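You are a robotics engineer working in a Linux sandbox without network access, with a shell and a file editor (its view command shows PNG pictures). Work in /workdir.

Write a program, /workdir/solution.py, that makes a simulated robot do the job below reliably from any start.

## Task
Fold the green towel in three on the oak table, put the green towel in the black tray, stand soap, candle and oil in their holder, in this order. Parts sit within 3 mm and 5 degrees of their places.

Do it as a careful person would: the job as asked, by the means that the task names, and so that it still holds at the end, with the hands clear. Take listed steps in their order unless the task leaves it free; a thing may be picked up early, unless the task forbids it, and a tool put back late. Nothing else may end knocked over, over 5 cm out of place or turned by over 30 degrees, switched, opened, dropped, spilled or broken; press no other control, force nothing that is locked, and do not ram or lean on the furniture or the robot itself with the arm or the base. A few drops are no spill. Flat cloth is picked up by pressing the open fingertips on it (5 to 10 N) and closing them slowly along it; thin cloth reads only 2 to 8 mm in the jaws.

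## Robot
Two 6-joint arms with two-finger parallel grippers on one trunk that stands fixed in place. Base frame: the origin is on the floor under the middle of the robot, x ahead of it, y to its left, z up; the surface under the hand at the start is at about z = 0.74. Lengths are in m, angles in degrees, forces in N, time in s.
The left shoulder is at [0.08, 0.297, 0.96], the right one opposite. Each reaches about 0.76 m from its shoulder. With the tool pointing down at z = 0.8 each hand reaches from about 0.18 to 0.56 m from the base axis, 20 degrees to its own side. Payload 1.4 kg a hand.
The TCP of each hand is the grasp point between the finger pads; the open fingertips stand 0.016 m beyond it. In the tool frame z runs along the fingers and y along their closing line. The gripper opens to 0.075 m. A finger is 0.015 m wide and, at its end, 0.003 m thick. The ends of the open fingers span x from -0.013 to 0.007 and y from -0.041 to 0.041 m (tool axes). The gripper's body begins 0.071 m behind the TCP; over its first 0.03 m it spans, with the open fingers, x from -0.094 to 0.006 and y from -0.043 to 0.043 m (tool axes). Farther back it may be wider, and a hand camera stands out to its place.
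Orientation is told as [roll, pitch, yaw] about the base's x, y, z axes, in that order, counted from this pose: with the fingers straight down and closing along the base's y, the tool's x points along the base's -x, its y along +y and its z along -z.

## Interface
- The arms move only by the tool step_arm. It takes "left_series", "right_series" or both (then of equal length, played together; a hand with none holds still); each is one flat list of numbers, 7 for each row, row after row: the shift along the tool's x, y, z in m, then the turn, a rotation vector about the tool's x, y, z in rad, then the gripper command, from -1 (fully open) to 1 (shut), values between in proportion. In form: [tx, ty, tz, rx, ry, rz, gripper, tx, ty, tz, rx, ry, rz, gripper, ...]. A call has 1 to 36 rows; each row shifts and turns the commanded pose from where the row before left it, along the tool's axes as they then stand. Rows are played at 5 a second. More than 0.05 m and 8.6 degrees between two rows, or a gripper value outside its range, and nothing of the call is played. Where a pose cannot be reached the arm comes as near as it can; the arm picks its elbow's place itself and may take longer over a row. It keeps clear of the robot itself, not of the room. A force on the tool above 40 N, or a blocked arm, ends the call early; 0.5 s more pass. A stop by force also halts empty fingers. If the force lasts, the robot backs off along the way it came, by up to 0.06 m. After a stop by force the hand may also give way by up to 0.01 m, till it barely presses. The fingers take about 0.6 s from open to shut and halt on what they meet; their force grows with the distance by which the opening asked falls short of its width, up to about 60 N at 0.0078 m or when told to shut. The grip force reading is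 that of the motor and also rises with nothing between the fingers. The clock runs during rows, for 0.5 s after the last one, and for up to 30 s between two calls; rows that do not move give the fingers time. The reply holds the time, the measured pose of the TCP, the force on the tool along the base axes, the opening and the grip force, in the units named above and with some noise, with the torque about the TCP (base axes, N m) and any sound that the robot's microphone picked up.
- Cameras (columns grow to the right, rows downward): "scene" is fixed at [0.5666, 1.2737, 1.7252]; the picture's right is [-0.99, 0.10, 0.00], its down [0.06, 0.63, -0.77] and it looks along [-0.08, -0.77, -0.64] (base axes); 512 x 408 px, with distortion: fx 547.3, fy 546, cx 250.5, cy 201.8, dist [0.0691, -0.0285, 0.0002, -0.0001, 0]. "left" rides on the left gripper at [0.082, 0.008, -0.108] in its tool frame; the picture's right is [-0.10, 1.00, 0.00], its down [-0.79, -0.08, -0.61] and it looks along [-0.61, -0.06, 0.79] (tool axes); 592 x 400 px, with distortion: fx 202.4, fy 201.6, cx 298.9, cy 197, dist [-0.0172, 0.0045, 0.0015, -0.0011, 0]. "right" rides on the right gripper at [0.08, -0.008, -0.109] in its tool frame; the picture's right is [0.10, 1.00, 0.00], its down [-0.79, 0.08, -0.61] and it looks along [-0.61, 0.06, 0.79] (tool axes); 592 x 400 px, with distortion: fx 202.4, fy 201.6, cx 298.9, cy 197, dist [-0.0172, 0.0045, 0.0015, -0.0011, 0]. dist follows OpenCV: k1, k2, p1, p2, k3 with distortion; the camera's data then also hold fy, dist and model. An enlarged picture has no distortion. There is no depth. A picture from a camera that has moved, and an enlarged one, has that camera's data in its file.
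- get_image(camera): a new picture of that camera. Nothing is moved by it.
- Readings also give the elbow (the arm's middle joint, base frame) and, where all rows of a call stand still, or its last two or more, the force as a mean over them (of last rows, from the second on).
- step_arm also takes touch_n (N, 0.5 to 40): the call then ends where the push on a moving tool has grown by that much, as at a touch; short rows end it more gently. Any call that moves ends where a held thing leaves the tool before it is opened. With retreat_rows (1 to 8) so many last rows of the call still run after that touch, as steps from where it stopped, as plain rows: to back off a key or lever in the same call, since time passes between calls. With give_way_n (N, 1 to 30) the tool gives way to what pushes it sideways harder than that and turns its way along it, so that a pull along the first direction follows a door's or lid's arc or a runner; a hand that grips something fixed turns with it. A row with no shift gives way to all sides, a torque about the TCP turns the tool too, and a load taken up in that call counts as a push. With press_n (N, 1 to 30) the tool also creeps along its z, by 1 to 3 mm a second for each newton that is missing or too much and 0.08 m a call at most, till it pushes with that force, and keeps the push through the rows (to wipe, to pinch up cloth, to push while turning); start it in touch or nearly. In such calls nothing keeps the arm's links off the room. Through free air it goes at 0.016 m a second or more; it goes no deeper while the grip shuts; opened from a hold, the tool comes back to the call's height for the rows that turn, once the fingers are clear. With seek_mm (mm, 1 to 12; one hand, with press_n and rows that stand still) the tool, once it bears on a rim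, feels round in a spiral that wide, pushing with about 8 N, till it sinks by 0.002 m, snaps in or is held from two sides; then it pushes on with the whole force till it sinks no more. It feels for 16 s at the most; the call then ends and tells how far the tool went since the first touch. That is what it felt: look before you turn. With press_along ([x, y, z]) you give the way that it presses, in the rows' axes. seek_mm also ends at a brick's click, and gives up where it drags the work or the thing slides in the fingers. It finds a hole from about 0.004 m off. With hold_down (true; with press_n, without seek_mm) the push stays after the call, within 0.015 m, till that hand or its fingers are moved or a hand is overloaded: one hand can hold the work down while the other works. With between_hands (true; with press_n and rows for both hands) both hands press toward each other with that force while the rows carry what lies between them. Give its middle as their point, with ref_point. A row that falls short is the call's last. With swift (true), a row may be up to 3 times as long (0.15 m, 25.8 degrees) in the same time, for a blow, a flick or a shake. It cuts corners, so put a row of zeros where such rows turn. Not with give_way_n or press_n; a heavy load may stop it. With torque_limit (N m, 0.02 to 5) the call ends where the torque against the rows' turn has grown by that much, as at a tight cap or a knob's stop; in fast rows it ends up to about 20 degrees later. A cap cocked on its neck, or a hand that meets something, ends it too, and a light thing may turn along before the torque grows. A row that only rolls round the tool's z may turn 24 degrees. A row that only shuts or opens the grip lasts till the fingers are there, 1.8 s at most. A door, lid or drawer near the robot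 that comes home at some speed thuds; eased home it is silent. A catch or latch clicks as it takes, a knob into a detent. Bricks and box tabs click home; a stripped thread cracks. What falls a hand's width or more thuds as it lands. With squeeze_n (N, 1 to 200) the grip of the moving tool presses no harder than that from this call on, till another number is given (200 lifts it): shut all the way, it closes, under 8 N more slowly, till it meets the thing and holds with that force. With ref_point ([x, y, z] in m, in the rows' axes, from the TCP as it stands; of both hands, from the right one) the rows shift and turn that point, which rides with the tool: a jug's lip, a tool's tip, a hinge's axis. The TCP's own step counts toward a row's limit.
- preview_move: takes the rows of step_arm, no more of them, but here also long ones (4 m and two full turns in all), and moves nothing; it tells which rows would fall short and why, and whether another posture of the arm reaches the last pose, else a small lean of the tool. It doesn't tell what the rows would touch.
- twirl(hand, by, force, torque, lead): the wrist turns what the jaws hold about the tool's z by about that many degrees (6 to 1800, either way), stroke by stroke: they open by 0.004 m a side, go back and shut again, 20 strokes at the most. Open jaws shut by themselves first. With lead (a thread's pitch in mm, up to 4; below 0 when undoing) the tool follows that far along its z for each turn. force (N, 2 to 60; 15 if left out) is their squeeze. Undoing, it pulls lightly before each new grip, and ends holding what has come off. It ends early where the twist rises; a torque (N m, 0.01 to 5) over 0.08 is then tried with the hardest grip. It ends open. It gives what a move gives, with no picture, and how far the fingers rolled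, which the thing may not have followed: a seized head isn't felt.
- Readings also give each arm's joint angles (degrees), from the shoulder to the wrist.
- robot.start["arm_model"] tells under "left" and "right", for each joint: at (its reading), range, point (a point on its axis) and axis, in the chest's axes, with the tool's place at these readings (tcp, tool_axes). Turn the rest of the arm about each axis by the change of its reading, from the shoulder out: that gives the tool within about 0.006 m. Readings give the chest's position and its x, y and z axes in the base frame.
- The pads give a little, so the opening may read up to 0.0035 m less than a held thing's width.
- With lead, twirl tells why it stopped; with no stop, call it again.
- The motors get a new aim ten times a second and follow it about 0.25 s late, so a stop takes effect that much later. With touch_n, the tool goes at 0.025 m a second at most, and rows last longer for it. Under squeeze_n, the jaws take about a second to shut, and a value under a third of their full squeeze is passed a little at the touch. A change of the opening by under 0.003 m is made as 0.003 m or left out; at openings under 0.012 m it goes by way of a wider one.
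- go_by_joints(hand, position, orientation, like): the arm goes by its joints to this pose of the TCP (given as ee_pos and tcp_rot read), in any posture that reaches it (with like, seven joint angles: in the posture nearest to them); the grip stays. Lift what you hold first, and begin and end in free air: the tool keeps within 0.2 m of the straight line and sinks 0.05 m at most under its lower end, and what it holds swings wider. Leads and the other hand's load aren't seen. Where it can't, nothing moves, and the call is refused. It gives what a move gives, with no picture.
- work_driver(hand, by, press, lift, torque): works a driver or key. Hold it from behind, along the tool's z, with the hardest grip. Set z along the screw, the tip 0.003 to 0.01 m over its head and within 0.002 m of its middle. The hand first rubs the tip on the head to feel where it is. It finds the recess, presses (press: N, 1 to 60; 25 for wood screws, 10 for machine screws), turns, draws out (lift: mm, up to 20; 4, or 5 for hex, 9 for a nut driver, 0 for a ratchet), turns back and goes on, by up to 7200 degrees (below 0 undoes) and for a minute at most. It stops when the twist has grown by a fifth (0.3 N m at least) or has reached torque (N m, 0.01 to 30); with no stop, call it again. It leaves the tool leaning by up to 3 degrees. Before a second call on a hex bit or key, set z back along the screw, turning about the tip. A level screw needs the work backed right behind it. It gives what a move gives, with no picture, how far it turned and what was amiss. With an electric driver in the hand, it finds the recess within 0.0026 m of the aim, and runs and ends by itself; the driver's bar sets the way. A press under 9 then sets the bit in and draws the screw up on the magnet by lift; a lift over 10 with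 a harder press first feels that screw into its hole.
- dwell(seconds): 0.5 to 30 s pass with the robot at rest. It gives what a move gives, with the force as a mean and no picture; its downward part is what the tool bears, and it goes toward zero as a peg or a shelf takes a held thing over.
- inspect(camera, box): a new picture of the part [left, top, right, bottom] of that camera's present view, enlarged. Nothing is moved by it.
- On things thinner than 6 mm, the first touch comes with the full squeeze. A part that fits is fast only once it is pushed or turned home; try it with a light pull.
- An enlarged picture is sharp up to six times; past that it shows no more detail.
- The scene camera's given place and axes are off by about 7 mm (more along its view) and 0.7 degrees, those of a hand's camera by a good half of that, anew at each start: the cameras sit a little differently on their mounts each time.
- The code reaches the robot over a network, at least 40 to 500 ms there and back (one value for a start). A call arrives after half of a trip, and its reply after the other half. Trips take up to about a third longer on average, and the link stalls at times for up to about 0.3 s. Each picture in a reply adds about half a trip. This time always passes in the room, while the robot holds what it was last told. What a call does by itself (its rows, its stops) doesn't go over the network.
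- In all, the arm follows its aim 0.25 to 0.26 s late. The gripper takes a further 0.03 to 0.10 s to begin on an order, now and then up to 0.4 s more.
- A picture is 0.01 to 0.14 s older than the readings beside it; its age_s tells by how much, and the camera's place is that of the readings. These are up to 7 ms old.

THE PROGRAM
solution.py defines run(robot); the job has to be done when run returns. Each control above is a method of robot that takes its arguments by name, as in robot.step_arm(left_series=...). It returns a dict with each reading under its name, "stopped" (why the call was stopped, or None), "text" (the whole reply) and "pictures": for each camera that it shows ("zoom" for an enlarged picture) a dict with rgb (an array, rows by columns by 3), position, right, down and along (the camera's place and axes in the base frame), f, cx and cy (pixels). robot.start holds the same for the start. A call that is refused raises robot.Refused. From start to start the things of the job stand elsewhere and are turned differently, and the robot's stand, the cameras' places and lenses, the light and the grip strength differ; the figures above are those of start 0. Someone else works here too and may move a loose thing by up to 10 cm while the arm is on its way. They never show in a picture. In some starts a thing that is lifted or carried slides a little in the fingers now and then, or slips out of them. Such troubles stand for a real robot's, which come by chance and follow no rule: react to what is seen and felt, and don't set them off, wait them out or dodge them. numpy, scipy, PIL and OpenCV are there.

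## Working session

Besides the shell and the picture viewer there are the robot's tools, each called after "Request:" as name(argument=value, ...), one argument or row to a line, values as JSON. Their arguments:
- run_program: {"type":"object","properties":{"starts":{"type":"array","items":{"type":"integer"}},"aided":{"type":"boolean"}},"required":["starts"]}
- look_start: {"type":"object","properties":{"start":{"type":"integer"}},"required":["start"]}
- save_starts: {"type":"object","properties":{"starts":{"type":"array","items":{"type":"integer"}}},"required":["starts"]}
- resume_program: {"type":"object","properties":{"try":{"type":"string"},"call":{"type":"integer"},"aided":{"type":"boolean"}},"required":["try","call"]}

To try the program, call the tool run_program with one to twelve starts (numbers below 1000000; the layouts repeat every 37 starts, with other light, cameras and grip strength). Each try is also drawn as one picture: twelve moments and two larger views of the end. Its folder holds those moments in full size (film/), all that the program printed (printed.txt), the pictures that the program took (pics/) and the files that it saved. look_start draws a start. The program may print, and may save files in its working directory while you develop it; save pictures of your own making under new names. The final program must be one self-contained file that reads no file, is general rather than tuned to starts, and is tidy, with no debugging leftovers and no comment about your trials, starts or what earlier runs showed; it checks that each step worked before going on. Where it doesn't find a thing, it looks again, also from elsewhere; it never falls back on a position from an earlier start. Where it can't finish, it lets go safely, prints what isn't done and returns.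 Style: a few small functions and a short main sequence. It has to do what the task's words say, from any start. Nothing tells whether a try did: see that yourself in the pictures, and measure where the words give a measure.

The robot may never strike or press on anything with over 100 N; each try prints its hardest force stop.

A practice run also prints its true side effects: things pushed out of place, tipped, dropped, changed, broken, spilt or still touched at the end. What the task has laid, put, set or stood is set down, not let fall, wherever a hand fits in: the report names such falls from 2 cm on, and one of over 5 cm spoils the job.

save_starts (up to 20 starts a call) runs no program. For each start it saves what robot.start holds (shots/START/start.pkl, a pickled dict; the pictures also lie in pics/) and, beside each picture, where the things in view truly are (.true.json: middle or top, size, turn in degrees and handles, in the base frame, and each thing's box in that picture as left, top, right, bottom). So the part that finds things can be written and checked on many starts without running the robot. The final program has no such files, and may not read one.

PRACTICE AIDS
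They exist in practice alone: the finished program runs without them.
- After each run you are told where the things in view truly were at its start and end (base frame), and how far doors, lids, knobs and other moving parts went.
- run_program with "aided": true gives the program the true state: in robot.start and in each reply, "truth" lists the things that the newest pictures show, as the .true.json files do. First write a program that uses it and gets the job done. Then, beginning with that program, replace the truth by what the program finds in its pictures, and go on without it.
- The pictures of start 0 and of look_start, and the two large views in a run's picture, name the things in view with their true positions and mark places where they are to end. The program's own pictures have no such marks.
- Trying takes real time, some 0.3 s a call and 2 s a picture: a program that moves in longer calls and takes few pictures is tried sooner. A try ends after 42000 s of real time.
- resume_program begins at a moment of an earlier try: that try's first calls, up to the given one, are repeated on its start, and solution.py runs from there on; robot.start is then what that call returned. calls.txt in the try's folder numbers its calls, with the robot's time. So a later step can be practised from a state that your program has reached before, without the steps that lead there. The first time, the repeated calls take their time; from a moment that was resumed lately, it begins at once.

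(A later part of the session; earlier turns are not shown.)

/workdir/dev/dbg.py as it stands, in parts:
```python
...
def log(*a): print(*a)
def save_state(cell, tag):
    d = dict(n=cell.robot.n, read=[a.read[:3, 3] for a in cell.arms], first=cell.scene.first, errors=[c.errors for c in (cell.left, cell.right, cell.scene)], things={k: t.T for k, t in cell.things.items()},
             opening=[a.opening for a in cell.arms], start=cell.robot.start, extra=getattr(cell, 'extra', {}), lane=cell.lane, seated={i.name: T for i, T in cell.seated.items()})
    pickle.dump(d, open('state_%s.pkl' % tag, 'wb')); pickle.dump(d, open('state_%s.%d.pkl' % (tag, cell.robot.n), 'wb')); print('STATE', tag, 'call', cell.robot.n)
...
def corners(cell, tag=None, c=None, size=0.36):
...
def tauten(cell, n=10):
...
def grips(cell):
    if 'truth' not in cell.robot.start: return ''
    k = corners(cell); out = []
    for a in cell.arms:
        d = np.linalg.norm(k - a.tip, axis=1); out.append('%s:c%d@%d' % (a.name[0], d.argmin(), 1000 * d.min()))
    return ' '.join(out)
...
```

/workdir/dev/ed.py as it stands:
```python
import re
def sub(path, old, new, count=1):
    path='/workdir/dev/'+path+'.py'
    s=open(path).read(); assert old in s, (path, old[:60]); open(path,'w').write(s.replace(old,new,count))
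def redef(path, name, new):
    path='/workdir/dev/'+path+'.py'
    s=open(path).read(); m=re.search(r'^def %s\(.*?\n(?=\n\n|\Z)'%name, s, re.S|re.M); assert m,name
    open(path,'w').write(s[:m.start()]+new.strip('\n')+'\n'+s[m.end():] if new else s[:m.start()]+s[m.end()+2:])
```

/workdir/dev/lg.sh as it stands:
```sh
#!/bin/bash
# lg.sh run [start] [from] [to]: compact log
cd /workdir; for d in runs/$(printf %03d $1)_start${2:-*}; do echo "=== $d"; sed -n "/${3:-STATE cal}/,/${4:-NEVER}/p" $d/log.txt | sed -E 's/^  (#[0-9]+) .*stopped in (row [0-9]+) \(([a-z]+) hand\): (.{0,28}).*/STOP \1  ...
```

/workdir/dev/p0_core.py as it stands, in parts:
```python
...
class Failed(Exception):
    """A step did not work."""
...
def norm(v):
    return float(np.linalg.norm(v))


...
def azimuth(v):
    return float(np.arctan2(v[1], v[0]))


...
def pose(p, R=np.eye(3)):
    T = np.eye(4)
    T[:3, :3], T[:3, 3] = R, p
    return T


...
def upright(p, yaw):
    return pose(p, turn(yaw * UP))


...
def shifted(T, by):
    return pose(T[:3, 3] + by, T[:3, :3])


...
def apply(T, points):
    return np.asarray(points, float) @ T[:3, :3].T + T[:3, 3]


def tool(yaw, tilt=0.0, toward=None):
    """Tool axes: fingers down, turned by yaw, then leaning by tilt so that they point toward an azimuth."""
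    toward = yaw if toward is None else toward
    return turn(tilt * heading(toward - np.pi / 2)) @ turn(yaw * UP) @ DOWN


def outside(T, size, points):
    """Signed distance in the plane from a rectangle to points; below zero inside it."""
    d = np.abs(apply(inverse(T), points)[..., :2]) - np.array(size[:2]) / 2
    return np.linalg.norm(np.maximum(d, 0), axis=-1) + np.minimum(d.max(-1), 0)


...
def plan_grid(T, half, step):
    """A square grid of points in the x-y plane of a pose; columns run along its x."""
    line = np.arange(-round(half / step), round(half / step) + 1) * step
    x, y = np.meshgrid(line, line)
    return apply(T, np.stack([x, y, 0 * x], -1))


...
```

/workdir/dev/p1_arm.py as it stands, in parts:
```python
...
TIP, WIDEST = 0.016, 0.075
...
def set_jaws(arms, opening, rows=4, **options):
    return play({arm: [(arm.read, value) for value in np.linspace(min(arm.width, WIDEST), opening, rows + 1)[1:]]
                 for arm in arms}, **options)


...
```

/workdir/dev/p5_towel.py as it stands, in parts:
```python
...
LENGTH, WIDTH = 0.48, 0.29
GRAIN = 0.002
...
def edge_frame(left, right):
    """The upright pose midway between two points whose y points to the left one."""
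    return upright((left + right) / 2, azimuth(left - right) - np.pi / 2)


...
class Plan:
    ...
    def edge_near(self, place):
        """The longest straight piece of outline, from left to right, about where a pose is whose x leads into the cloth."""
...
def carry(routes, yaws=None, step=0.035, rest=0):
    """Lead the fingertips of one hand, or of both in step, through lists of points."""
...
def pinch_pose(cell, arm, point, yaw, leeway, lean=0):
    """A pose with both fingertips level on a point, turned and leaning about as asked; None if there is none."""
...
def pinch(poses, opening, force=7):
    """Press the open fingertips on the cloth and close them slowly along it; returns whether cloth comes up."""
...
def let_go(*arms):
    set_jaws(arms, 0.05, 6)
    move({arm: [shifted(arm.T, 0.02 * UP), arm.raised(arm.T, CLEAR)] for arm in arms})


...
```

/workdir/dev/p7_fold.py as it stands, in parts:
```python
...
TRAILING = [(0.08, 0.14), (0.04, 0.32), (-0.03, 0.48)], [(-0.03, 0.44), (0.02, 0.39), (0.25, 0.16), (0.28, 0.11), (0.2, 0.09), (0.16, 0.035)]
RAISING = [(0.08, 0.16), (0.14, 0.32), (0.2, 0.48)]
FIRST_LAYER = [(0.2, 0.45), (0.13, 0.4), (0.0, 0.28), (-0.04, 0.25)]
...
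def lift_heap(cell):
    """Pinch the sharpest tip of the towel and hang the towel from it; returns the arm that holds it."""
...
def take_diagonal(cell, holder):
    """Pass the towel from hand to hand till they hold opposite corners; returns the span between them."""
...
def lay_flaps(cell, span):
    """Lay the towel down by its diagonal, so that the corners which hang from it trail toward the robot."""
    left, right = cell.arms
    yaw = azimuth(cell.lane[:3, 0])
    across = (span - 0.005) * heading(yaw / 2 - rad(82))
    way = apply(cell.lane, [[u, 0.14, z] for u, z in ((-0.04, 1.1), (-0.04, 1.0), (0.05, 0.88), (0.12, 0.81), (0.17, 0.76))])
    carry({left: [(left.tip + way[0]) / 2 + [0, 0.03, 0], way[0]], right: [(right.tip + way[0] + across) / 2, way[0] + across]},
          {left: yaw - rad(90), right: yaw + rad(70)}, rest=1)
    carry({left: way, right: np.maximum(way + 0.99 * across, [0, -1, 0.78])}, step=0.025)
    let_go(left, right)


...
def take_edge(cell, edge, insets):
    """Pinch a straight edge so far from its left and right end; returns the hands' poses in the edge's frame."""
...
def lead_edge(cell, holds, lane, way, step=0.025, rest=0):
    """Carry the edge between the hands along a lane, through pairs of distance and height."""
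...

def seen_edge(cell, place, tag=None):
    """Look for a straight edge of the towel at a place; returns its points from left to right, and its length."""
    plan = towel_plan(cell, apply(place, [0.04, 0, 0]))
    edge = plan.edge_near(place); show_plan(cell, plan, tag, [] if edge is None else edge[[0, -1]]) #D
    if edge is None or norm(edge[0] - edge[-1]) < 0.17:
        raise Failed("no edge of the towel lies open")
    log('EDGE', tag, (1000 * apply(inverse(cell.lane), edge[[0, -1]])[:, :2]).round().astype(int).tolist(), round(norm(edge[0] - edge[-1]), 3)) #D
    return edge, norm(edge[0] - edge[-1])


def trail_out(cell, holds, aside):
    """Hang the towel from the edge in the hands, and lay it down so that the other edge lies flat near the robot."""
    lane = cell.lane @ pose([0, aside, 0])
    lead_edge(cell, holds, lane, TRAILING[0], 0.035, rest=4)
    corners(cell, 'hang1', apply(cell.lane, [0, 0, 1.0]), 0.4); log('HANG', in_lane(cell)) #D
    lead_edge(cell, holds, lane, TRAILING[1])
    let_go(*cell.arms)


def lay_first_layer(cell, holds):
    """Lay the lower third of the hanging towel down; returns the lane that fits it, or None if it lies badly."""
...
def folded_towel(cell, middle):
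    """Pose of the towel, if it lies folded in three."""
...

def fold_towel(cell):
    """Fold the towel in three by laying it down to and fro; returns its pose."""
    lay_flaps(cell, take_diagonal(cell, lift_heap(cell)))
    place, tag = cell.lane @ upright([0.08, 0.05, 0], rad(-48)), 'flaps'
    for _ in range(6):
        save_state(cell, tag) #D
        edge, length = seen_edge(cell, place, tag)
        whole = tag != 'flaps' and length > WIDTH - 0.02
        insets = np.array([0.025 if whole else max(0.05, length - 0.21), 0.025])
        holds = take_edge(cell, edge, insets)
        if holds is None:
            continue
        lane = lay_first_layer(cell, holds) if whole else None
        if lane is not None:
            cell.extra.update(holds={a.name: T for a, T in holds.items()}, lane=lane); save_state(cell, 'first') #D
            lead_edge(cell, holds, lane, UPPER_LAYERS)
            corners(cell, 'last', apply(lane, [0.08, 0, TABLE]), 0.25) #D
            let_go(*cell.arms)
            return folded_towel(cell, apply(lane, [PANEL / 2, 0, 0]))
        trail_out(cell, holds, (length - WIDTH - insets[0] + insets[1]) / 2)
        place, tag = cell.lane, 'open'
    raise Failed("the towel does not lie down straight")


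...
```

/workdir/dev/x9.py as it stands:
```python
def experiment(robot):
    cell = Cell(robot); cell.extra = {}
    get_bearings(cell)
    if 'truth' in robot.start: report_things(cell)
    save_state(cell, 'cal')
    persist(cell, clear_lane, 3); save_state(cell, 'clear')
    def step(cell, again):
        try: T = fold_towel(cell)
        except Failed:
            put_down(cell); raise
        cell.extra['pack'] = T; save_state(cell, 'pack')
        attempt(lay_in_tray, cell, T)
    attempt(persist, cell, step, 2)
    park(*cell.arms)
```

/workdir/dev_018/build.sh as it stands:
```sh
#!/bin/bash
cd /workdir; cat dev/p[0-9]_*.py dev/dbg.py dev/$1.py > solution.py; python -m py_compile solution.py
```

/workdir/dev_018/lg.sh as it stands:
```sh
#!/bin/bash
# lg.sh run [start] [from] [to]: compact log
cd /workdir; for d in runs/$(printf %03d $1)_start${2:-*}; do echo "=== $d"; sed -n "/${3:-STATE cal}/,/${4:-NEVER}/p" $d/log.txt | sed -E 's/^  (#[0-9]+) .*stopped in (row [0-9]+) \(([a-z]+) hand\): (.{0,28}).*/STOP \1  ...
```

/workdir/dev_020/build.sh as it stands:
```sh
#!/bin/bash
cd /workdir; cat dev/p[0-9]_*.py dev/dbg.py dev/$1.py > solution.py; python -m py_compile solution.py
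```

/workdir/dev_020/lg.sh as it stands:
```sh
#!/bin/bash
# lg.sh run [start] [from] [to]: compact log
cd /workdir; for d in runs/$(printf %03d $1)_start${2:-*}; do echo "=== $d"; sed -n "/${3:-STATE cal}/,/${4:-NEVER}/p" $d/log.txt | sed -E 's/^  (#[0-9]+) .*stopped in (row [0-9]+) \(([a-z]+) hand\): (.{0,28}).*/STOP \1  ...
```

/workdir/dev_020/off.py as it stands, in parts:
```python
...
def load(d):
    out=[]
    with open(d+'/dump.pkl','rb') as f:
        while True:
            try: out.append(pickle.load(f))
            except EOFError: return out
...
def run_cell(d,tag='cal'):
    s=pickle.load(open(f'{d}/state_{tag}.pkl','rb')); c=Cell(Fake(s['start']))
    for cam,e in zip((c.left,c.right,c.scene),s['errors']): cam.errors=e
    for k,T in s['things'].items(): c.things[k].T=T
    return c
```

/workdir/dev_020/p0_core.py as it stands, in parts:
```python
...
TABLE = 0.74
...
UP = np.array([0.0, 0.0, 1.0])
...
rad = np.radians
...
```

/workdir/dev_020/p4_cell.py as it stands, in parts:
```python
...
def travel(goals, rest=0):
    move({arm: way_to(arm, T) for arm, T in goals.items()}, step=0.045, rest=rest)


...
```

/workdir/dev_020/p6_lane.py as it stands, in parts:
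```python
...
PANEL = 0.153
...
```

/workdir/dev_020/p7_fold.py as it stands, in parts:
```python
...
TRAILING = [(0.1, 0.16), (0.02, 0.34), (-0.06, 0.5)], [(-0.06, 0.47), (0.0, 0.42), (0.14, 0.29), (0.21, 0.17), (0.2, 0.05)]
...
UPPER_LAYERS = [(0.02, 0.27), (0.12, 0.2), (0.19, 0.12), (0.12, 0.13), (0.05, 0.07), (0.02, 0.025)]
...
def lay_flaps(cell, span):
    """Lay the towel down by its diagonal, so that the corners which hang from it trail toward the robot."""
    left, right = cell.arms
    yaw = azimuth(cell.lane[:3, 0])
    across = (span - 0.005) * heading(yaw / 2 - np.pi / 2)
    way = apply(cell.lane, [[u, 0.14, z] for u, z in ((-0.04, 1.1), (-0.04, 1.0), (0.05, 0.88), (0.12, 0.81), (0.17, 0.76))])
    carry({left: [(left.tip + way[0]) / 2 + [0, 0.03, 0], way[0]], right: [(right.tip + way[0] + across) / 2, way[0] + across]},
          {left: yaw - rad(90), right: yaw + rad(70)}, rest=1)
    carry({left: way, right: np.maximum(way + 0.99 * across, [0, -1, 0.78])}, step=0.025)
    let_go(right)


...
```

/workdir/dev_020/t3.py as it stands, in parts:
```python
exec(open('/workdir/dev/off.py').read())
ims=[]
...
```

View /workdir/tmp/a.png

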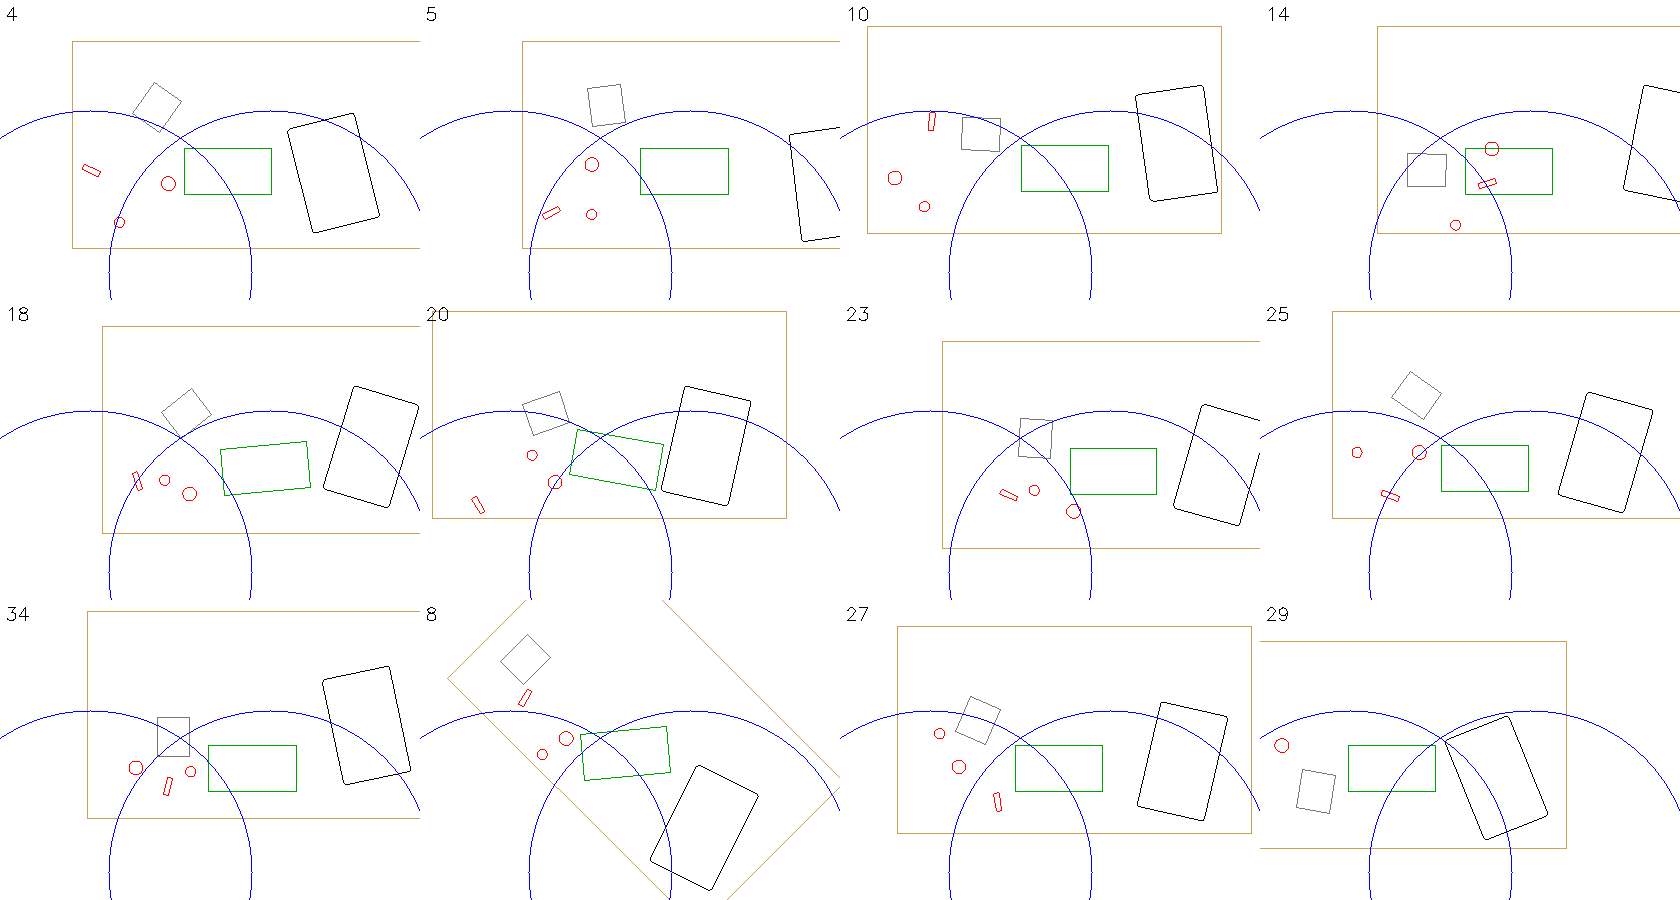

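```bash
cd /workdir/dev && python - <<'EOF'
from ed import *
sub('p7_fold','    let_go(left, right)\n','    let_go(right)\n')
redef('p7_fold','fold_towel','''
def peg_second(cell, place):
    """With the left hand on one corner, pinch the other end of the short edge with the right."""
    arm = cell.right
    edge, length = seen_edge(cell, place, 'flaps', 0.1)
    frame = edge_frame(edge[0], edge[-1])
    T = pinch_pose(cell, arm, edge[-1] + frame[:3, :3] @ [PEG_DEPTH, 0.025, 0], azimuth(frame[:3, 1]), 15, 8)
    if T is None:
        raise Failed("a corner of the towel is out of reach")
    arm.opening = PEG_OPENING
    travel({arm: shifted(T, 0.04 * UP)})
    ok = pinch({arm: T}, PEG_OPENING); log('PEG B', round(1000 * arm.width, 1), grips(cell)) #D
    if not ok:
        set_jaws([arm], 0.05)
        return None
    yaws = {a: -a.side * rad(80) for a in cell.arms}
    carry({a: [apply(cell.lane, [0.08, a.side * 0.105, TABLE + 0.14])] for a in cell.arms}, yaws)
    span = tauten(cell) - 0.006
    return {a: pose([0, a.side * span / 2, 0], tool(-a.side * rad(90), rad(12))) @ pose(-TIP * UP) for a in cell.arms}


def fold_towel(cell, variant):
    """Fold the towel in three by laying it down to and fro; returns its pose."""
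    lay_flaps(cell, take_diagonal(cell, lift_heap(cell)))
    place, tag = cell.lane @ upright([0.08, 0.05, 0], rad(-48)), 'flaps'
    if variant == 'Q':
        save_state(cell, tag) #D
        holds = peg_second(cell, place) or peg_second(cell, place)
        if holds is None:
            raise Failed("no second corner")
        trail_out(cell, holds, 0, BACK)
        place, tag = cell.lane, 'open'
    else:
        let_go(cell.left)
    for _ in range(5):
        save_state(cell, tag) #D
        edge, length = seen_edge(cell, place, tag)
        whole = tag != 'flaps' and length > WIDTH - 0.02
        insets = np.array([0.025 if whole else max(0.05, length - 0.21), 0.025])
        holds = take_edge(cell, edge, insets)
        if holds is None:
            continue
        lane = lay_first_layer(cell, holds) if whole else None
        if lane is not None:
            cell.extra.update(holds={a.name: T for a, T in holds.items()}, lane=lane); save_state(cell, 'first') #D
            lead_edge(cell, holds, lane, UPPER_LAYERS)
            corners(cell, 'last', apply(lane, [0.08, 0, TABLE]), 0.25) #D
            let_go(*cell.arms)
            return folded_towel(cell, apply(lane, [PANEL / 2, 0, 0]))
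        trail_out(cell, holds, (length - WIDTH - insets[0] + insets[1]) / 2, TRAILING)
        place, tag = cell.lane, 'open'
    raise Failed("the towel does not lie down straight")
''')
sub('p7_fold','def seen_edge(cell, place, tag=None):','def seen_edge(cell, place, tag=None, least=0.17):')
sub('p7_fold','edge[-1]) < 0.17:','edge[-1]) < least:')
sub('p7_fold','def trail_out(cell, holds, aside):','def trail_out(cell, holds, aside, ways):')
sub('p7_fold','lane, TRAILING[0],','lane, ways[0],'); sub('p7_fold','lane, TRAILING[1]','lane, ways[1]')
sub('p7_fold','RAISING = ','BACK = [(0.1, 0.32), (0.12, 0.5)], [(0.12, 0.46), (0.17, 0.41), (0.29, 0.3), (0.2, 0.2), (0.07, 0.06), (0.03, 0.03), (0.01, 0.012)]\nRAISING = ')
sub('x9',"T = fold_towel(cell)","T = fold_towel(cell, 'P' if int(os.getcwd().split('start')[-1]) in (12, 16, 19, 24, 26, 36) else 'Q')")
EOF
cd /workdir; grep -h "getcwd" dev/x*.py | head -3; cat > dev/t23.py <<'EOF'
__name__='x'
exec(open('/workdir/dev/off.py').read())
c=run_cell('runs/020_start13','open')
s=pickle.load(open('runs/020_start13/state_open.pkl','rb')); c.lane=s['lane']
class P(Plan):
    def __init__(s):
        s.grid=plan_grid(pose([0.4,0,0.744]),0.3,GRAIN); m=(outside(upright([0.45,0,0],0.2),(0.25,0.29),s.grid)<0).astype(np.uint8)
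        s.loop=cv2.findContours(m,cv2.RETR_EXTERNAL,cv2.CHAIN_APPROX_NONE)[0][0][:,0]; s.outline=s.grid[tuple(s.loop.T[::-1])]
e=P().edge_near(upright([0.34,0,0],0)); print(None if e is None else e[[0,-1]])
e=P().edge_near(upright([0.54,0,0],np.pi)); print(None if e is None else e[[0,-1]])
EOF
python dev/t23.py; dev/build.sh x9
```

```text
        try: T = fold_towel(cell, 'P' if int(os.getcwd().split('start')[-1]) in (12, 16, 19, 24, 26, 36) else 'Q')
[[ 0.3    0.116  0.744]
 [ 0.358 -0.166  0.744]]
[[ 0.6   -0.116  0.744]
 [ 0.542  0.166  0.744]]
```

```bash
cd /workdir && cat >> dev/dbg.py <<'EOF'
def start_number(robot):
    p = np.array(robot.start['pictures']['scene']['position'])
    return min(range(37), key=lambda n: norm(p - pickle.load(open('/workdir/shots/%d/start.pkl' % n, 'rb'))['pictures']['scene']['position']))
EOF
sed -i "s/int(os.getcwd().split('start')\[-1\])/start_number(robot)/" dev/x9.py && sed -i "s/^    get_bearings(cell)/    print('START', start_number(robot)); get_bearings(cell)/" dev/x9.py && dev/build.sh x9
```

```text
(no output)
```

Request:
run_program(
  starts=[12,16,19,24,26,36,3,10,15,28,29,30],
  aided=true,
)

```text
start 12: the program ran to its end; ended at 686 s after 342 calls; force stops 0; side effects: none; picture: runs/021_start12/film.png
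truly, at the start (base frame, m): green towel middle [0.524, -0.047, 0.769], its own corners [[0.459, 0.063, 0.743], [0.543, -0.007, 0.743], [0.587, -0.179, 0.743], [0.603, -0.001, 0.744]], 19% lying open; oak table top [0.535, -0.08, 0.74], turned 90.0 degrees; guest tray top [0.466, -0.406, 0.745], turned -83.0 degrees; stone holder middle [0.476, 0.332, 0.755], turned -138.0 degrees; guest soap middle [0.291, 0.345, 0.77], turned 80.0 degrees; votive candle middle [0.333, 0.243, 0.767], turned -171.0 degrees; bath oil middle [0.349, 0.348, 0.782], turned 150.0 degrees
truly, at the end (base frame, m): green towel middle [0.428, -0.116, 0.773], its own corners [[0.37, -0.038, 0.797], [0.518, -0.072, 0.75], [0.377, -0.132, 0.743], [0.437, -0.109, 0.747]], 17% lying open; oak table top [0.535, -0.08, 0.74], turned 90.0 degrees; guest tray top [0.466, -0.406, 0.745], turned -83.0 degrees; stone holder middle [0.476, 0.332, 0.755], turned -138.0 degrees; guest soap middle [0.291, 0.345, 0.77], turned 80.0 degrees; votive candle middle [0.333, 0.243, 0.767], turned -171.0 degrees; bath oil middle [0.349, 0.348, 0.782], turned 150.0 degrees

start 16: the program ran to its end; ended at 412 s after 183 calls; force stops 0; side effects: none; picture: runs/021_start16/film.png
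truly, at the start (base frame, m): green towel middle [0.402, -0.013, 0.768], its own corners [[0.291, 0.049, 0.747], [0.392, 0.048, 0.742], [0.529, -0.086, 0.743], [0.395, 0.051, 0.764]], 18% lying open; guest tray top [0.415, -0.427, 0.745], turned -93.0 degrees; stone holder middle [0.621, 0.27, 0.755], turned 11.0 degrees; guest soap middle [0.254, 0.446, 0.77], turned -29.0 degrees; votive candle middle [0.433, 0.455, 0.767], turned -173.0 degrees; bath oil middle [0.279, 0.336, 0.782], turned -2.0 degrees
truly, at the end (base frame, m): green towel middle [0.408, -0.416, 0.773], its own corners [[0.387, -0.424, 0.747], [0.42, -0.479, 0.748], [0.51, -0.375, 0.748], [0.31, -0.39, 0.748]], 20% lying open; oak table top [0.485, -0.03, 0.74], turned 90.0 degrees; stone holder middle [0.621, 0.27, 0.755], turned 11.0 degrees; guest soap middle [0.254, 0.446, 0.77], turned -29.0 degrees; votive candle middle [0.433, 0.455, 0.767], turned -173.0 degrees; bath oil middle [0.279, 0.336, 0.782], turned -2.0 degrees

start 19: the program ran to its end; ended at 529 s after 228 calls; force stops 0; side effects: none; picture: runs/021_start19/film.png
truly, at the start (base frame, m): green towel middle [0.542, 0.024, 0.771], its own corners [[0.433, 0.098, 0.744], [0.535, 0.091, 0.743], [0.67, -0.049, 0.743], [0.543, 0.086, 0.761]], 18% lying open; oak table top [0.535, 0.02, 0.74], turned 90.0 degrees; guest tray top [0.411, -0.373, 0.745], turned -69.0 degrees; stone holder middle [0.498, 0.36, 0.755], turned 26.0 degrees; guest soap middle [0.306, 0.487, 0.77], turned 32.0 degrees; votive candle middle [0.403, 0.526, 0.767], turned 161.0 degrees; bath oil middle [0.297, 0.278, 0.782], turned 68.0 degrees
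truly, at the end (base frame, m): green towel middle [0.537, -0.041, 0.756], its own corners [[0.344, -0.07, 0.748], [0.56, -0.098, 0.743], [0.521, 0.121, 0.75], [0.508, -0.147, 0.748]], 34% lying open; oak table top [0.535, 0.02, 0.74], turned 90.0 degrees; guest tray top [0.411, -0.373, 0.745], turned -69.0 degrees; stone holder middle [0.498, 0.36, 0.755], turned 26.0 degrees; guest soap middle [0.306, 0.487, 0.77], turned 32.0 degrees; votive candle middle [0.403, 0.526, 0.767], turned 161.0 degrees; bath oil middle [0.297, 0.278, 0.782], turned 68.0 degrees

start 24: the program ran to its end; ended at 496 s after 260 calls; force stops 0; side effects: none; picture: runs/021_start24/film.png
truly, at the start (base frame, m): green towel middle [0.46, 0.047, 0.766], its own corners [[0.345, 0.109, 0.748], [0.44, 0.112, 0.743], [0.586, -0.03, 0.743], [0.456, 0.113, 0.747]], 20% lying open; oak table top [0.485, 0.07, 0.74], turned 90.0 degrees; guest tray top [0.352, -0.344, 0.745], turned -95.0 degrees; stone holder middle [0.45, 0.545, 0.755], turned 66.0 degrees; guest soap middle [0.367, 0.377, 0.77], turned -162.0 degrees; votive candle middle [0.289, 0.521, 0.767], turned 123.0 degrees; bath oil middle [0.2, 0.476, 0.782], turned 176.0 degrees; black tray middle [0.352, -0.344, 0.751], turned -95.0 degrees
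truly, at the end (base frame, m): green towel middle [0.462, 0.044, 0.767], its own corners [[0.503, 0.035, 0.748], [0.424, -0.006, 0.743], [0.436, 0.017, 0.743], [0.377, 0.093, 0.743]], 22% lying open; guest tray top [0.352, -0.344, 0.745], turned -95.0 degrees; stone holder middle [0.45, 0.545, 0.755], turned 66.0 degrees; guest soap middle [0.367, 0.377, 0.77], turned -162.0 degrees; votive candle middle [0.289, 0.521, 0.767], turned 123.0 degrees; bath oil middle [0.2, 0.476, 0.782], turned 176.0 degrees

start 26: the program ran to its end; ended at 357 s after 192 calls; force stops 0; side effects: guest towel on the floor; picture: runs/021_start26/film.png
truly, at the start (base frame, m): green towel middle [0.476, -0.023, 0.763], its own corners [[0.377, 0.067, 0.749], [0.475, 0.031, 0.744], [0.567, -0.144, 0.743], [0.505, 0.032, 0.743]], 25% lying open; oak table top [0.485, -0.03, 0.74], turned 90.0 degrees; guest tray top [0.454, -0.39, 0.745], turned -109.0 degrees; stone holder middle [0.53, 0.456, 0.755], turned 40.0 degrees; guest soap middle [0.304, 0.257, 0.77], turned 95.0 degrees; votive candle middle [0.456, 0.267, 0.767], turned 12.0 degrees; bath oil middle [0.391, 0.318, 0.782], turned 170.0 degrees; black pebble middle [0.309, 0.831, 0.748], turned -93.0 degrees
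truly, at the end (base frame, m): green towel middle [0.014, -0.73, 0.019], its own corners [[-0.065, -0.683, 0.003], [0.134, -0.626, 0.003], [0.132, -0.81, 0.003], [-0.133, -0.783, 0.003]], 34% lying open; oak table top [0.485, -0.03, 0.74], turned 90.0 degrees; guest tray top [0.454, -0.39, 0.745], turned -109.0 degrees; stone holder middle [0.53, 0.456, 0.755], turned 40.0 degrees; guest soap middle [0.304, 0.257, 0.77], turned 95.0 degrees; votive candle middle [0.456, 0.267, 0.767], turned 12.0 degrees; bath oil middle [0.391, 0.318, 0.782], turned 170.0 degrees

start 36: the program ran to its end; ended at 420 s after 252 calls; force stops 0; side effects: guest towel is still touched; picture: runs/021_start36/film.png
truly, at the start (base frame, m): green towel middle [0.54, 0.005, 0.768], its own corners [[0.471, 0.111, 0.746], [0.547, 0.068, 0.743], [0.608, -0.124, 0.744], [0.574, 0.048, 0.743]], 19% lying open; oak table top [0.535, 0.02, 0.74], turned 90.0 degrees; guest tray top [0.506, -0.349, 0.745], turned -85.0 degrees; stone holder middle [0.546, 0.203, 0.755], turned 82.0 degrees; guest soap middle [0.393, 0.326, 0.77], turned 94.0 degrees; votive candle middle [0.452, 0.396, 0.767], turned 136.0 degrees; bath oil middle [0.634, 0.384, 0.782], turned -65.0 degrees; black pebble middle [0.359, 0.881, 0.748], turned -93.0 degrees; red pebble middle [0.445, 0.889, 0.749], turned -95.0 degrees; black tray middle [0.506, -0.349, 0.751], turned -85.0 degrees
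truly, at the end (base frame, m): green towel middle [0.347, -0.051, 1.077], its own corners [[0.395, -0.025, 1.145], [0.407, -0.017, 1.163], [0.279, -0.047, 0.845], [0.371, -0.043, 0.825]], 12% lying open; oak table top [0.535, 0.02, 0.74], turned 90.0 degrees; guest tray top [0.506, -0.349, 0.745], turned -85.0 degrees; stone holder middle [0.546, 0.203, 0.755], turned 82.0 degrees; guest soap middle [0.393, 0.326, 0.77], turned 94.0 degrees; votive candle middle [0.452, 0.396, 0.767], turned 136.0 degrees; bath oil middle [0.634, 0.384, 0.782], turned -65.0 degrees; black tray middle [0.506, -0.349, 0.751], turned -85.0 degrees
EXC

start 3: the program ran to its end; ended at 119 s after 70 calls; force stops 0; side effects: guest towel is still touched; picture: runs/021_start3/film.png
truly, at the start (base frame, m): green towel middle [0.495, 0.007, 0.765], its own corners [[0.396, 0.096, 0.749], [0.494, 0.068, 0.743], [0.59, -0.105, 0.757], [0.513, 0.061, 0.745]], 22% lying open; oak table top [0.585, -0.03, 0.74], turned 90.0 degrees; guest tray top [0.56, -0.461, 0.745], turned -98.0 degrees; stone holder middle [0.607, 0.215, 0.755], turned 162.0 degrees; guest soap middle [0.36, 0.471, 0.77], turned -100.0 degrees; votive candle middle [0.47, 0.422, 0.767], turned 140.0 degrees; bath oil middle [0.326, 0.18, 0.782], turned 167.0 degrees
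truly, at the end (base frame, m): green towel middle [0.493, 0.004, 0.762], its own corners [[0.402, 0.096, 0.754], [0.48, 0.064, 0.743], [0.592, -0.104, 0.758], [0.5, 0.061, 0.744]], 23% lying open; oak table top [0.585, -0.03, 0.74], turned 90.0 degrees; stone holder middle [0.607, 0.215, 0.755], turned 162.0 degrees; guest soap middle [0.36, 0.471, 0.77], turned -100.0 degrees; votive candle middle [0.47, 0.422, 0.767], turned 140.0 degrees; bath oil middle [0.326, 0.18, 0.782], turned 167.0 degrees
EXC

start 10: the program ran to its end; ended at 455 s after 254 calls; force stops 0; side effects: guest towel is still touched; picture: runs/021_start10/film.png
truly, at the start (base frame, m): green towel middle [0.401, -0.114, 0.768], its own corners [[0.36, 0.003, 0.743], [0.426, -0.079, 0.743], [0.443, -0.258, 0.744], [0.422, -0.063, 0.743]], 20% lying open; oak table top [0.535, -0.08, 0.74], turned 90.0 degrees; guest tray top [0.49, -0.521, 0.745], turned -82.0 degrees; stone holder middle [0.521, 0.131, 0.755], turned 88.0 degrees; guest soap middle [0.563, 0.296, 0.77], turned -6.0 degrees; votive candle middle [0.375, 0.419, 0.767], turned -61.0 degrees; bath oil middle [0.279, 0.32, 0.782], turned -113.0 degrees
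truly, at the end (base frame, m): green towel middle [0.366, -0.04, 1.098], its own corners [[0.446, -0.067, 0.898], [0.349, -0.094, 0.827], [0.36, -0.022, 1.124], [0.395, 0.044, 1.297]], 11% lying open; oak table top [0.535, -0.08, 0.74], turned 90.0 degrees; guest tray top [0.49, -0.521, 0.745], turned -82.0 degrees; stone holder middle [0.521, 0.131, 0.755], turned 88.0 degrees; guest soap middle [0.563, 0.296, 0.77], turned -6.0 degrees; votive candle middle [0.375, 0.419, 0.767], turned -61.0 degrees; bath oil middle [0.279, 0.32, 0.782], turned -113.0 degrees; black tray middle [0.49, -0.521, 0.751], turned -82.0 degrees
EXC

start 15: the program ran to its end; ended at 382 s after 239 calls; force stops 0; side effects: guest towel is still touched; picture: runs/021_start15/film.png
truly, at the start (base frame, m): green towel middle [0.486, 0.015, 0.765], its own corners [[0.394, 0.092, 0.747], [0.473, 0.072, 0.743], [0.604, -0.083, 0.746], [0.472, 0.066, 0.748]], 20% lying open; oak table top [0.585, -0.03, 0.74], turned 90.0 degrees; guest tray top [0.518, -0.371, 0.745], turned -89.0 degrees; stone holder middle [0.476, 0.241, 0.755], turned -175.0 degrees; guest soap middle [0.312, 0.435, 0.77], turned 80.0 degrees; votive candle middle [0.431, 0.357, 0.767], turned 164.0 degrees; bath oil middle [0.523, 0.363, 0.782], turned -167.0 degrees
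truly, at the end (base frame, m): green towel middle [0.377, -0.043, 1.039], its own corners [[0.377, -0.097, 0.774], [0.429, 0.008, 0.902], [0.425, 0.025, 1.245], [0.457, -0.057, 1.008]], 11% lying open; oak table top [0.585, -0.03, 0.74], turned 90.0 degrees; guest tray top [0.518, -0.371, 0.745], turned -89.0 degrees; stone holder middle [0.476, 0.241, 0.755], turned -175.0 degrees; guest soap middle [0.312, 0.435, 0.77], turned 80.0 degrees; votive candle middle [0.431, 0.357, 0.767], turned 164.0 degrees; bath oil middle [0.523, 0.363, 0.782], turned -167.0 degrees; black tray middle [0.518, -0.371, 0.751], turned -89.0 degrees
EXC

start 28: the program ran to its end; ended at 520 s after 289 calls; force stops 0; side effects: none; picture: runs/021_start28/film.png
truly, at the start (base frame, m): green towel middle [0.514, -0.077, 0.768], its own corners [[0.439, 0.024, 0.748], [0.53, -0.015, 0.743], [0.614, -0.188, 0.743], [0.525, -0.015, 0.761]], 18% lying open; guest tray top [0.5, -0.436, 0.745], turned -100.0 degrees; stone holder middle [0.47, 0.228, 0.755], turned 43.0 degrees; guest soap middle [0.278, 0.403, 0.77], turned -136.0 degrees; votive candle middle [0.387, 0.372, 0.767], turned -126.0 degrees; bath oil middle [0.314, 0.278, 0.782], turned 146.0 degrees; black tray middle [0.5, -0.436, 0.751], turned -100.0 degrees
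truly, at the end (base frame, m): green towel middle [0.492, -0.042, 0.769], its own corners [[0.38, -0.043, 0.743], [0.5, -0.082, 0.743], [0.51, -0.039, 0.773], [0.419, -0.112, 0.773]], 19% lying open; guest tray top [0.5, -0.436, 0.745], turned -100.0 degrees; stone holder middle [0.47, 0.228, 0.755], turned 43.0 degrees; guest soap middle [0.278, 0.403, 0.77], turned -136.0 degrees; votive candle middle [0.387, 0.372, 0.767], turned -126.0 degrees; bath oil middle [0.314, 0.278, 0.782], turned 146.0 degrees

start 29: the program ran to its end; ended at 775 s after 417 calls; force stops 0; side effects: guest towel is still touched; picture: runs/021_start29/film.png
truly, at the start (base frame, m): green towel middle [0.433, 0.174, 0.769], its own corners [[0.34, 0.258, 0.748], [0.43, 0.236, 0.743], [0.551, 0.085, 0.743], [0.46, 0.244, 0.743]], 18% lying open; oak table top [0.485, 0.17, 0.74], turned 90.0 degrees; guest tray top [0.375, -0.187, 0.745], turned -68.0 degrees; stone holder middle [0.33, 0.415, 0.755], turned -9.0 degrees; guest soap middle [0.407, 0.639, 0.77], turned -24.0 degrees; votive candle middle [0.483, 0.529, 0.767], turned 58.0 degrees; bath oil middle [0.52, 0.645, 0.782], turned 152.0 degrees; black tray middle [0.375, -0.187, 0.751], turned -68.0 degrees
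truly, at the end (base frame, m): green towel middle [0.452, 0.074, 1.054], its own corners [[0.424, 0.108, 0.787], [0.399, 0.093, 0.829], [0.384, -0.008, 1.224], [0.448, 0.039, 1.123]], 12% lying open; oak table top [0.485, 0.17, 0.74], turned 90.0 degrees; guest tray top [0.375, -0.187, 0.745], turned -68.0 degrees; stone holder middle [0.33, 0.415, 0.755], turned -9.0 degrees; guest soap middle [0.407, 0.639, 0.77], turned -24.0 degrees; votive candle middle [0.483, 0.529, 0.767], turned 58.0 degrees; bath oil middle [0.52, 0.645, 0.782], turned 152.0 degrees; black tray middle [0.375, -0.187, 0.751], turned -68.0 degrees
EXC

start 30: the program ran to its end; ended at 770 s after 402 calls; force stops 0; side effects: none; picture: runs/021_start30/film.png
truly, at the start (base frame, m): green towel middle [0.492, -0.033, 0.766], its own corners [[0.388, 0.033, 0.751], [0.486, 0.029, 0.743], [0.62, -0.109, 0.743], [0.486, 0.037, 0.743]], 18% lying open; oak table top [0.535, -0.08, 0.74], turned 90.0 degrees; guest tray top [0.413, -0.448, 0.745], turned -85.0 degrees; stone holder middle [0.613, 0.168, 0.755], turned -73.0 degrees; guest soap middle [0.315, 0.2, 0.77], turned -63.0 degrees; votive candle middle [0.312, 0.361, 0.767], turned 130.0 degrees; bath oil middle [0.517, 0.342, 0.782], turned -99.0 degrees; black pebble middle [0.359, 0.781, 0.748], turned -93.0 degrees; red pebble middle [0.445, 0.789, 0.749], turned -95.0 degrees
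truly, at the end (base frame, m): green towel middle [0.416, -0.212, 0.773], its own corners [[0.426, -0.273, 0.743], [0.473, -0.216, 0.742], [0.429, -0.097, 0.744], [0.391, -0.176, 0.817]], 17% lying open; oak table top [0.535, -0.08, 0.74], turned 90.0 degrees; guest tray top [0.415, -0.452, 0.745], turned -86.0 degrees; stone holder middle [0.613, 0.168, 0.755], turned -73.0 degrees; guest soap middle [0.315, 0.2, 0.77], turned -63.0 degrees; votive candle middle [0.312, 0.361, 0.767], turned 130.0 degrees; bath oil middle [0.517, 0.342, 0.782], turned -99.0 degrees
```

```bash
cd /workdir; X='^HANG|^FIRST' dev/lg.sh 21 '*' 'STATE clear' | cut -c1-1500; for s in 3 10 15 29 36; do tail -4 runs/021_start$s/log.txt | cut -c1-200; done
```

```text
=== runs/021_start10
PINCH r 0 12.5 tilt 0 twist 0;SPAN l .318 31.9 l:c2@26 r:c0@33;SPAN r .311 .0 l:c3@10 r:c1@113;SPAN r .342 6.5 l:c3@12 r:c1@33;SPAN l .266 3.0 l:c3@55 r:c1@33;SPAN r .361 .0 l:c3@61 r:c1@95;OFF right [1. 35. -2.];SPAN r .322 .0 l:c2@56 r:c1@92;OFF right [2. 35. -3.]; File "solution.py" line 1849 in run; File "solution.py" line 1937 in experiment; File "solution.py" line 1900 in attempt; File "solution.py" line 1784 in persist; File "solution.py" line 1932 in step; File "solution.py" line 1443 in fold_towel; File "solution.py" line 1297 in take_diagonal; File "solution.py" line 1212 in take_lowest; File "solution.py" line 463 in arc; File "solution.py" line 463 in <genexpr>; File "solution.py" line 131 in joints_for; File "solution.py" line 87 in apply;TypeError: 'NoneType' object is not subscriptable;
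=== runs/021_start12
PINCH r 0 6.9 tilt 8 twist 0;SPAN l .503 3.3 l:c0@37 r:c2@35;EDGE flaps [[193 172] [-5 -12]] .27;PEG [4.2 3.9] .185 tilt 16 twist [2 2] l:c0@68 r:c1@36;EDGE open [[-6 30] [18 -176]] .207;PEG [4.5 3.9] .133 tilt 28 twist [5 5] l:c3@128 r:c2@60;EDGE open [[-18 22] [40 -182]] .212;PEG [4.2 3.9] .137 tilt 24 twist [2 2] l:c0@83 r:c1@36;FAILED no edge of the towel lies open ['step' 'fold_towel' 'seen_edge'];PINCH r 0 3.9 tilt 0 twist 0;SPAN l .453 .0 l:c0@93 r:c2@31;SPAN l .462 2.7 l:c0@67 r:c2@32;SPAN r .405 3.6 l:c0@67 r:c2@74;SPAN l .336 .0 l:c0@126 r:c2@74;SPAN l .332 .0 l:c0@130 r:c2@72;SPAN l .379 .0 l:c0@47 r:c2@75;SPAN l .345 .0 l:c0@130 r:c2@72;SPAN l .325 4.5 l:c0@44 r:c2@72;FAILED no opposite corners of the towel were caught ['step' 'fold_towel' 'take_diagonal'];FAILED persist it failed too often ['persist'];
=== runs/021_start15
PINCH r 0 9.9 tilt 0 twist 0;SPAN l .303 27.1 l:c2@25 r:c0@24;OFF right [-13. 33. 8.];SPAN r .355 .0 l:c2@34 r:c0@130;SPAN r .36 2.3 l:c2@51 r:c0@41;SPAN l .441 4.1 l:c2@39 r:c0@41;SPAN r .327 .0 l:c2@38 r:c0@83;SPAN r .269 .0 l:c2@36 r:c0@37; File "solution.py" line 1849 in run; File "solution.py" line 1937 in experiment; File "solution.py" line 1900 in attempt; File "solution.py" line 1784 in persist; File "solution.py" line 1932 in step; File "solution.py" line 1443 in fold_towel; File "solution.py" line 1297 in take_diagonal; File "solution.py" line 1212 in take_lowest; File "solution.py" line 463 in arc; File "solution.py" line 463 in <genexpr>; File "solution.py" line 131 in joints_for; File "solution.py" line 87 in apply;TypeError: 'NoneType' object is not subscriptable;
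=== runs/021_start16
PINCH r 0 7.0 tilt 0 twist 0;SPAN l .498 3.1 l:c2@59 r:c0@43;EDGE flaps [[215 190] [17 -16]] .286;PEG [3.9 4.3] .187 tilt 12 twist [1 1] l:c2@76 r:c3@34;EDGE open [[-32 112] [-36 -116]] .228;PEG [7.4 4.3] .154 tilt 20 twist [0 0] l:c1@53 r:c0@67;EDGE open [[24 100] [6 -194]] .295;PEG [5.5 5.1] .244 tilt 8 twist [1 1] l:c2@35 r:c3@34;EDGE first [[207 -160] [217 134]] .294;PACK [.326 .192] .91 ([[148 0 3] [-148 0 3] [-148 94 14] [146 116 14]] .39 .772);MID 12.1;PACK [.238 .179] .7 ([[32 0 7] [-32 0 8] [11 131 8] [101 49 8]] .2 .827);FAILED lay_in_tray the towel does not lie folded in three ['lay_in_tray' 'folded_towel'];
=== runs/021_start19
PINCH r 0 4.7 tilt 12 twist 0;SPAN l .508 3.4 l:c2@43 r:c0@33;EDGE flaps [[189 166] [15 -22]] .256;PEG [5.0 4.0] .181 tilt 16 twist [7 -3] l:c2@68 r:c3@46;EDGE open [[50 104] [-10 -84]] .197;PEG [4.7 4.7] .123 tilt 28 twist [2 2] l:c1@70 r:c0@34;EDGE open [[-84 32] [-12 -156]] .201;PEG [4.3 4.7] .126 tilt 28 twist [2 2] l:c2@100 r:c3@5;FAILED no edge of the towel lies open ['step' 'fold_towel' 'seen_edge'];PINCH r 0 4.7 tilt 0 twist 0;SPAN l .472 5.6 l:c2@33 r:c0@28;EDGE flaps [[189 176] [-29 50]] .252;PEG [6.5 4.3] .178 tilt 16 twist [23 3] l:c2@62 r:c3@18;FAILED no edge of the towel lies open ['step' 'fold_towel' 'seen_edge'];FAILED persist it failed too often ['persist'];
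=== runs/021_start24
PINCH r 0 4.6 tilt 0 twist 0;SPAN l .514 3.9 l:c2@52 r:c0@38;EDGE flaps [[187 130] [31 -4]] .206;PEG [6.5 4.6] .131 tilt 28 twist [17 -3] l:c2@128 r:c3@34;FAILED no edge of the towel lies open ['step' 'fold_towel' 'seen_edge'];STOP #131 row 12 right the held thing left the tool;PINCH r 0 .0 tilt 0 twist 0;PINCH r 1 .0 tilt 0 twist 0;PINCH r 2 8.1 tilt 0 twist 0;SPAN l .462 32.5 l:c3@38 r:c1@33;SPAN r .296 .0 l:c3@31 r:c1@57;SPAN r .318 30.9 l:c3@27 r:c1@56;FAILED no tip of the towel hangs down ['step' 'fold_towel' 'take_diagonal' 'take_lowest'];FAILED persist it failed too often ['persist'];
=== runs/021_start26
PINCH r 0 .0 tilt 0 twist 0;PINCH r 1 3.5 tilt 0 twist 0;SPAN l .348 8.0 l:c1@65 r:c3@104;SPAN r .406 .0 l:c1@57 r:c3@169;SPAN r .402 28.1 l:c1@60 r:c3@29;FAILED no tip of the towel hangs down ['step' 'fold_towel' 'take_diagonal' 'take_lowest'];FAILED the towel is not to be seen ['step' 'fold_towel' 'lift_heap' 'towel_plan'];FAILED persist it failed too often ['persist'];
=== runs/021_start28
PINCH r 0 3.9 tilt 0 twist 0;SPAN l .518 3.6 l:c2@62 r:c0@32;EDGE flaps [[187 134] [59 -8]] .191;PEG B 3.9 l:c2@67 r:c3@32;tauten .207:4.8 .210:5.6 .212:5.8 .214:7.9 .216:8.3;FAILED the left hand did not get where it was sent ['step' 'fold_towel' 'trail_out' 'lead_edge' 'move'];PINCH r 0 5.2 tilt 0 twist 0;SPAN l .354 4.7 l:c1@33 r:c2@17;SPAN r .375 .0 l:c1@33 r:c3@134;SPAN r .384 .0 l:c1@33 r:c3@116;SPAN r .376 .0 l:c1@33 r:c3@144;SPAN r .378 .0 l:c1@34 r:c3@130;SPAN r .346 .0 l:c1@30 r:c3@142;SPAN r .389 .0 l:c1@36 r:c3@33;SPAN r .327 2.3 l:c1@34 r:c2@47;FAILED no opposite corners of the towel were caught ['step' 'fold_towel' 'take_diagonal'];FAILED persist it failed too often ['persist'];
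=== runs/021_start29
PINCH r 0 11.5 tilt 36 twist 0;SPAN l .296 3.7 l:c2@32 r:c0@40;SPAN r .435 4.6 l:c2@30 r:c1@38;SPAN l .385 4.3 l:c2@31 r:c0@58;SPAN r .43 3.4 l:c2@31 r:c0@38;SPAN l .369 3.3 l:c2@41 r:c0@34;SPAN r .339 2.9 l:c2@43 r:c0@40;SPAN l .514 .0 l:c2@29 r:c0@36;SPAN l .511 4.3 l:c2@34 r:c0@34;STOP #265 row 19 right the held thing left the tool;FAILED a move was stopped: stopped in row 19 (right hand): the held thing left the tool; the commanded pose is now the measured one ['step' 'fold_towel' 'lay_flaps' 'c;PINCH r 0 7.2 tilt 12 twist 0;SPAN l .344 3.4 l:c2@34 r:c1@146;SPAN r .324 3.6 l:c2@39 r:c0@57;SPAN l .333 3.4 l:c2@41 r:c0@60;SPAN r .326 .0 l:c2@42 r:c0@106;SPAN r .324 .0 l:c2@41 r:c0@56; File "solution.py" line 1849 in run; File "solution.py" line 1937 in experiment; File "solution.py" line 1900 in attempt; File "solution.py" line 1784 in persist; File "solution.py" line 1932 in step; File "solution.py" line 1443 in fold_towel; File "solution.py" line 1297 in take_diagonal; File "solution.py" line 1212 in take_lowest; File "solution.py" line 463 in arc; File "solution.py" line 463 in <genexpr>; File "solution.py" line 131 in joints_for; File "solution.py" line 87 in apply;TypeError: 'NoneType' object is not subscriptable;
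=== runs/021_start3
=== runs/021_start30
STOP #71 row 10 right the held thing left the tool;PINCH r 0 6.8 tilt 0 twist 0;SPAN l .479 3.7 l:c2@60 r:c0@37;EDGE flaps [[143 196] [65 -112]] .318;PEG B 2.5 l:c2@69 r:c3@130;tauten .227:.9 .235:2.9 .243:1.7 .250:2.3 .253:2.6 .257:1.2 .261:3.3 .264:5.0;EDGE open [[-24 164] [-10 -72]] .236;PEG [6.5 6.5] .162 tilt 20 twist [1 1] l:c2@49 r:c3@59;FAILED no edge of the towel lies open ['step' 'fold_towel' 'seen_edge'];PINCH r 0 10.9 tilt 0 twist 75;SPAN l .404 34.4 l:c3@89 r:c0@70;SPAN r .284 .0 l:c3@75 r:c0@131;SPAN r .263 6.2 l:c3@88 r:c1@71;SPAN l .244 4.0 l:c3@30 r:c1@70;SPAN r .369 32.9 l:c3@32 r:c1@32;SPAN l .29 7.7 l:c3@14 r:c1@25;SPAN r .276 4.7 l:c3@12 r:c0@71;SPAN l .395 5.9 l:c2@54 r:c0@64;FAILED no opposite corners of the towel were caught ['step' 'fold_towel' 'take_diagonal'];FAILED persist it failed too often ['persist'];
=== runs/021_start36
PINCH r 0 7.6 tilt 24 twist 0;SPAN l .305 30.5 l:c2@36 r:c0@25;SPAN r .342 3.6 l:c0@67 r:c3@61;SPAN l .376 26.6 l:c1@54 r:c3@58;SPAN r .332 .0 l:c1@50 r:c3@111;SPAN r .304 .0 l:c1@48 r:c3@75;SPAN r .254 .0 l:c1@42 r:c3@118; File "solution.py" line 1849 in run; File "solution.py" line 1937 in experiment; File "solution.py" line 1900 in attempt; File "solution.py" line 1784 in persist; File "solution.py" line 1932 in step; File "solution.py" line 1443 in fold_towel; File "solution.py" line 1297 in take_diagonal; File "solution.py" line 1212 in take_lowest; File "solution.py" line 463 in arc; File "solution.py" line 463 in <genexpr>; File "solution.py" line 131 in joints_for; File "solution.py" line 87 in apply;TypeError: 'NoneType' object is not subscriptable;
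           ~~~~~~~~~~~~^^
Refused: row 1 steps farther than a row can; nothing moved
  File "solution.py", line 87, in apply
    return np.asarray(points, float) @ T[:3, :3].T + T[:3, 3]
                                       ~^^^^^^^^
TypeError: 'NoneType' object is not subscriptable
  File "solution.py", line 87, in apply
    return np.asarray(points, float) @ T[:3, :3].T + T[:3, 3]
                                       ~^^^^^^^^
TypeError: 'NoneType' object is not subscriptable
  File "solution.py", line 87, in apply
    return np.asarray(points, float) @ T[:3, :3].T + T[:3, 3]
                                       ~^^^^^^^^
TypeError: 'NoneType' object is not subscriptable
  File "solution.py", line 87, in apply
    return np.asarray(points, float) @ T[:3, :3].T + T[:3, 3]
                                       ~^^^^^^^^
TypeError: 'NoneType' object is not subscriptable
```

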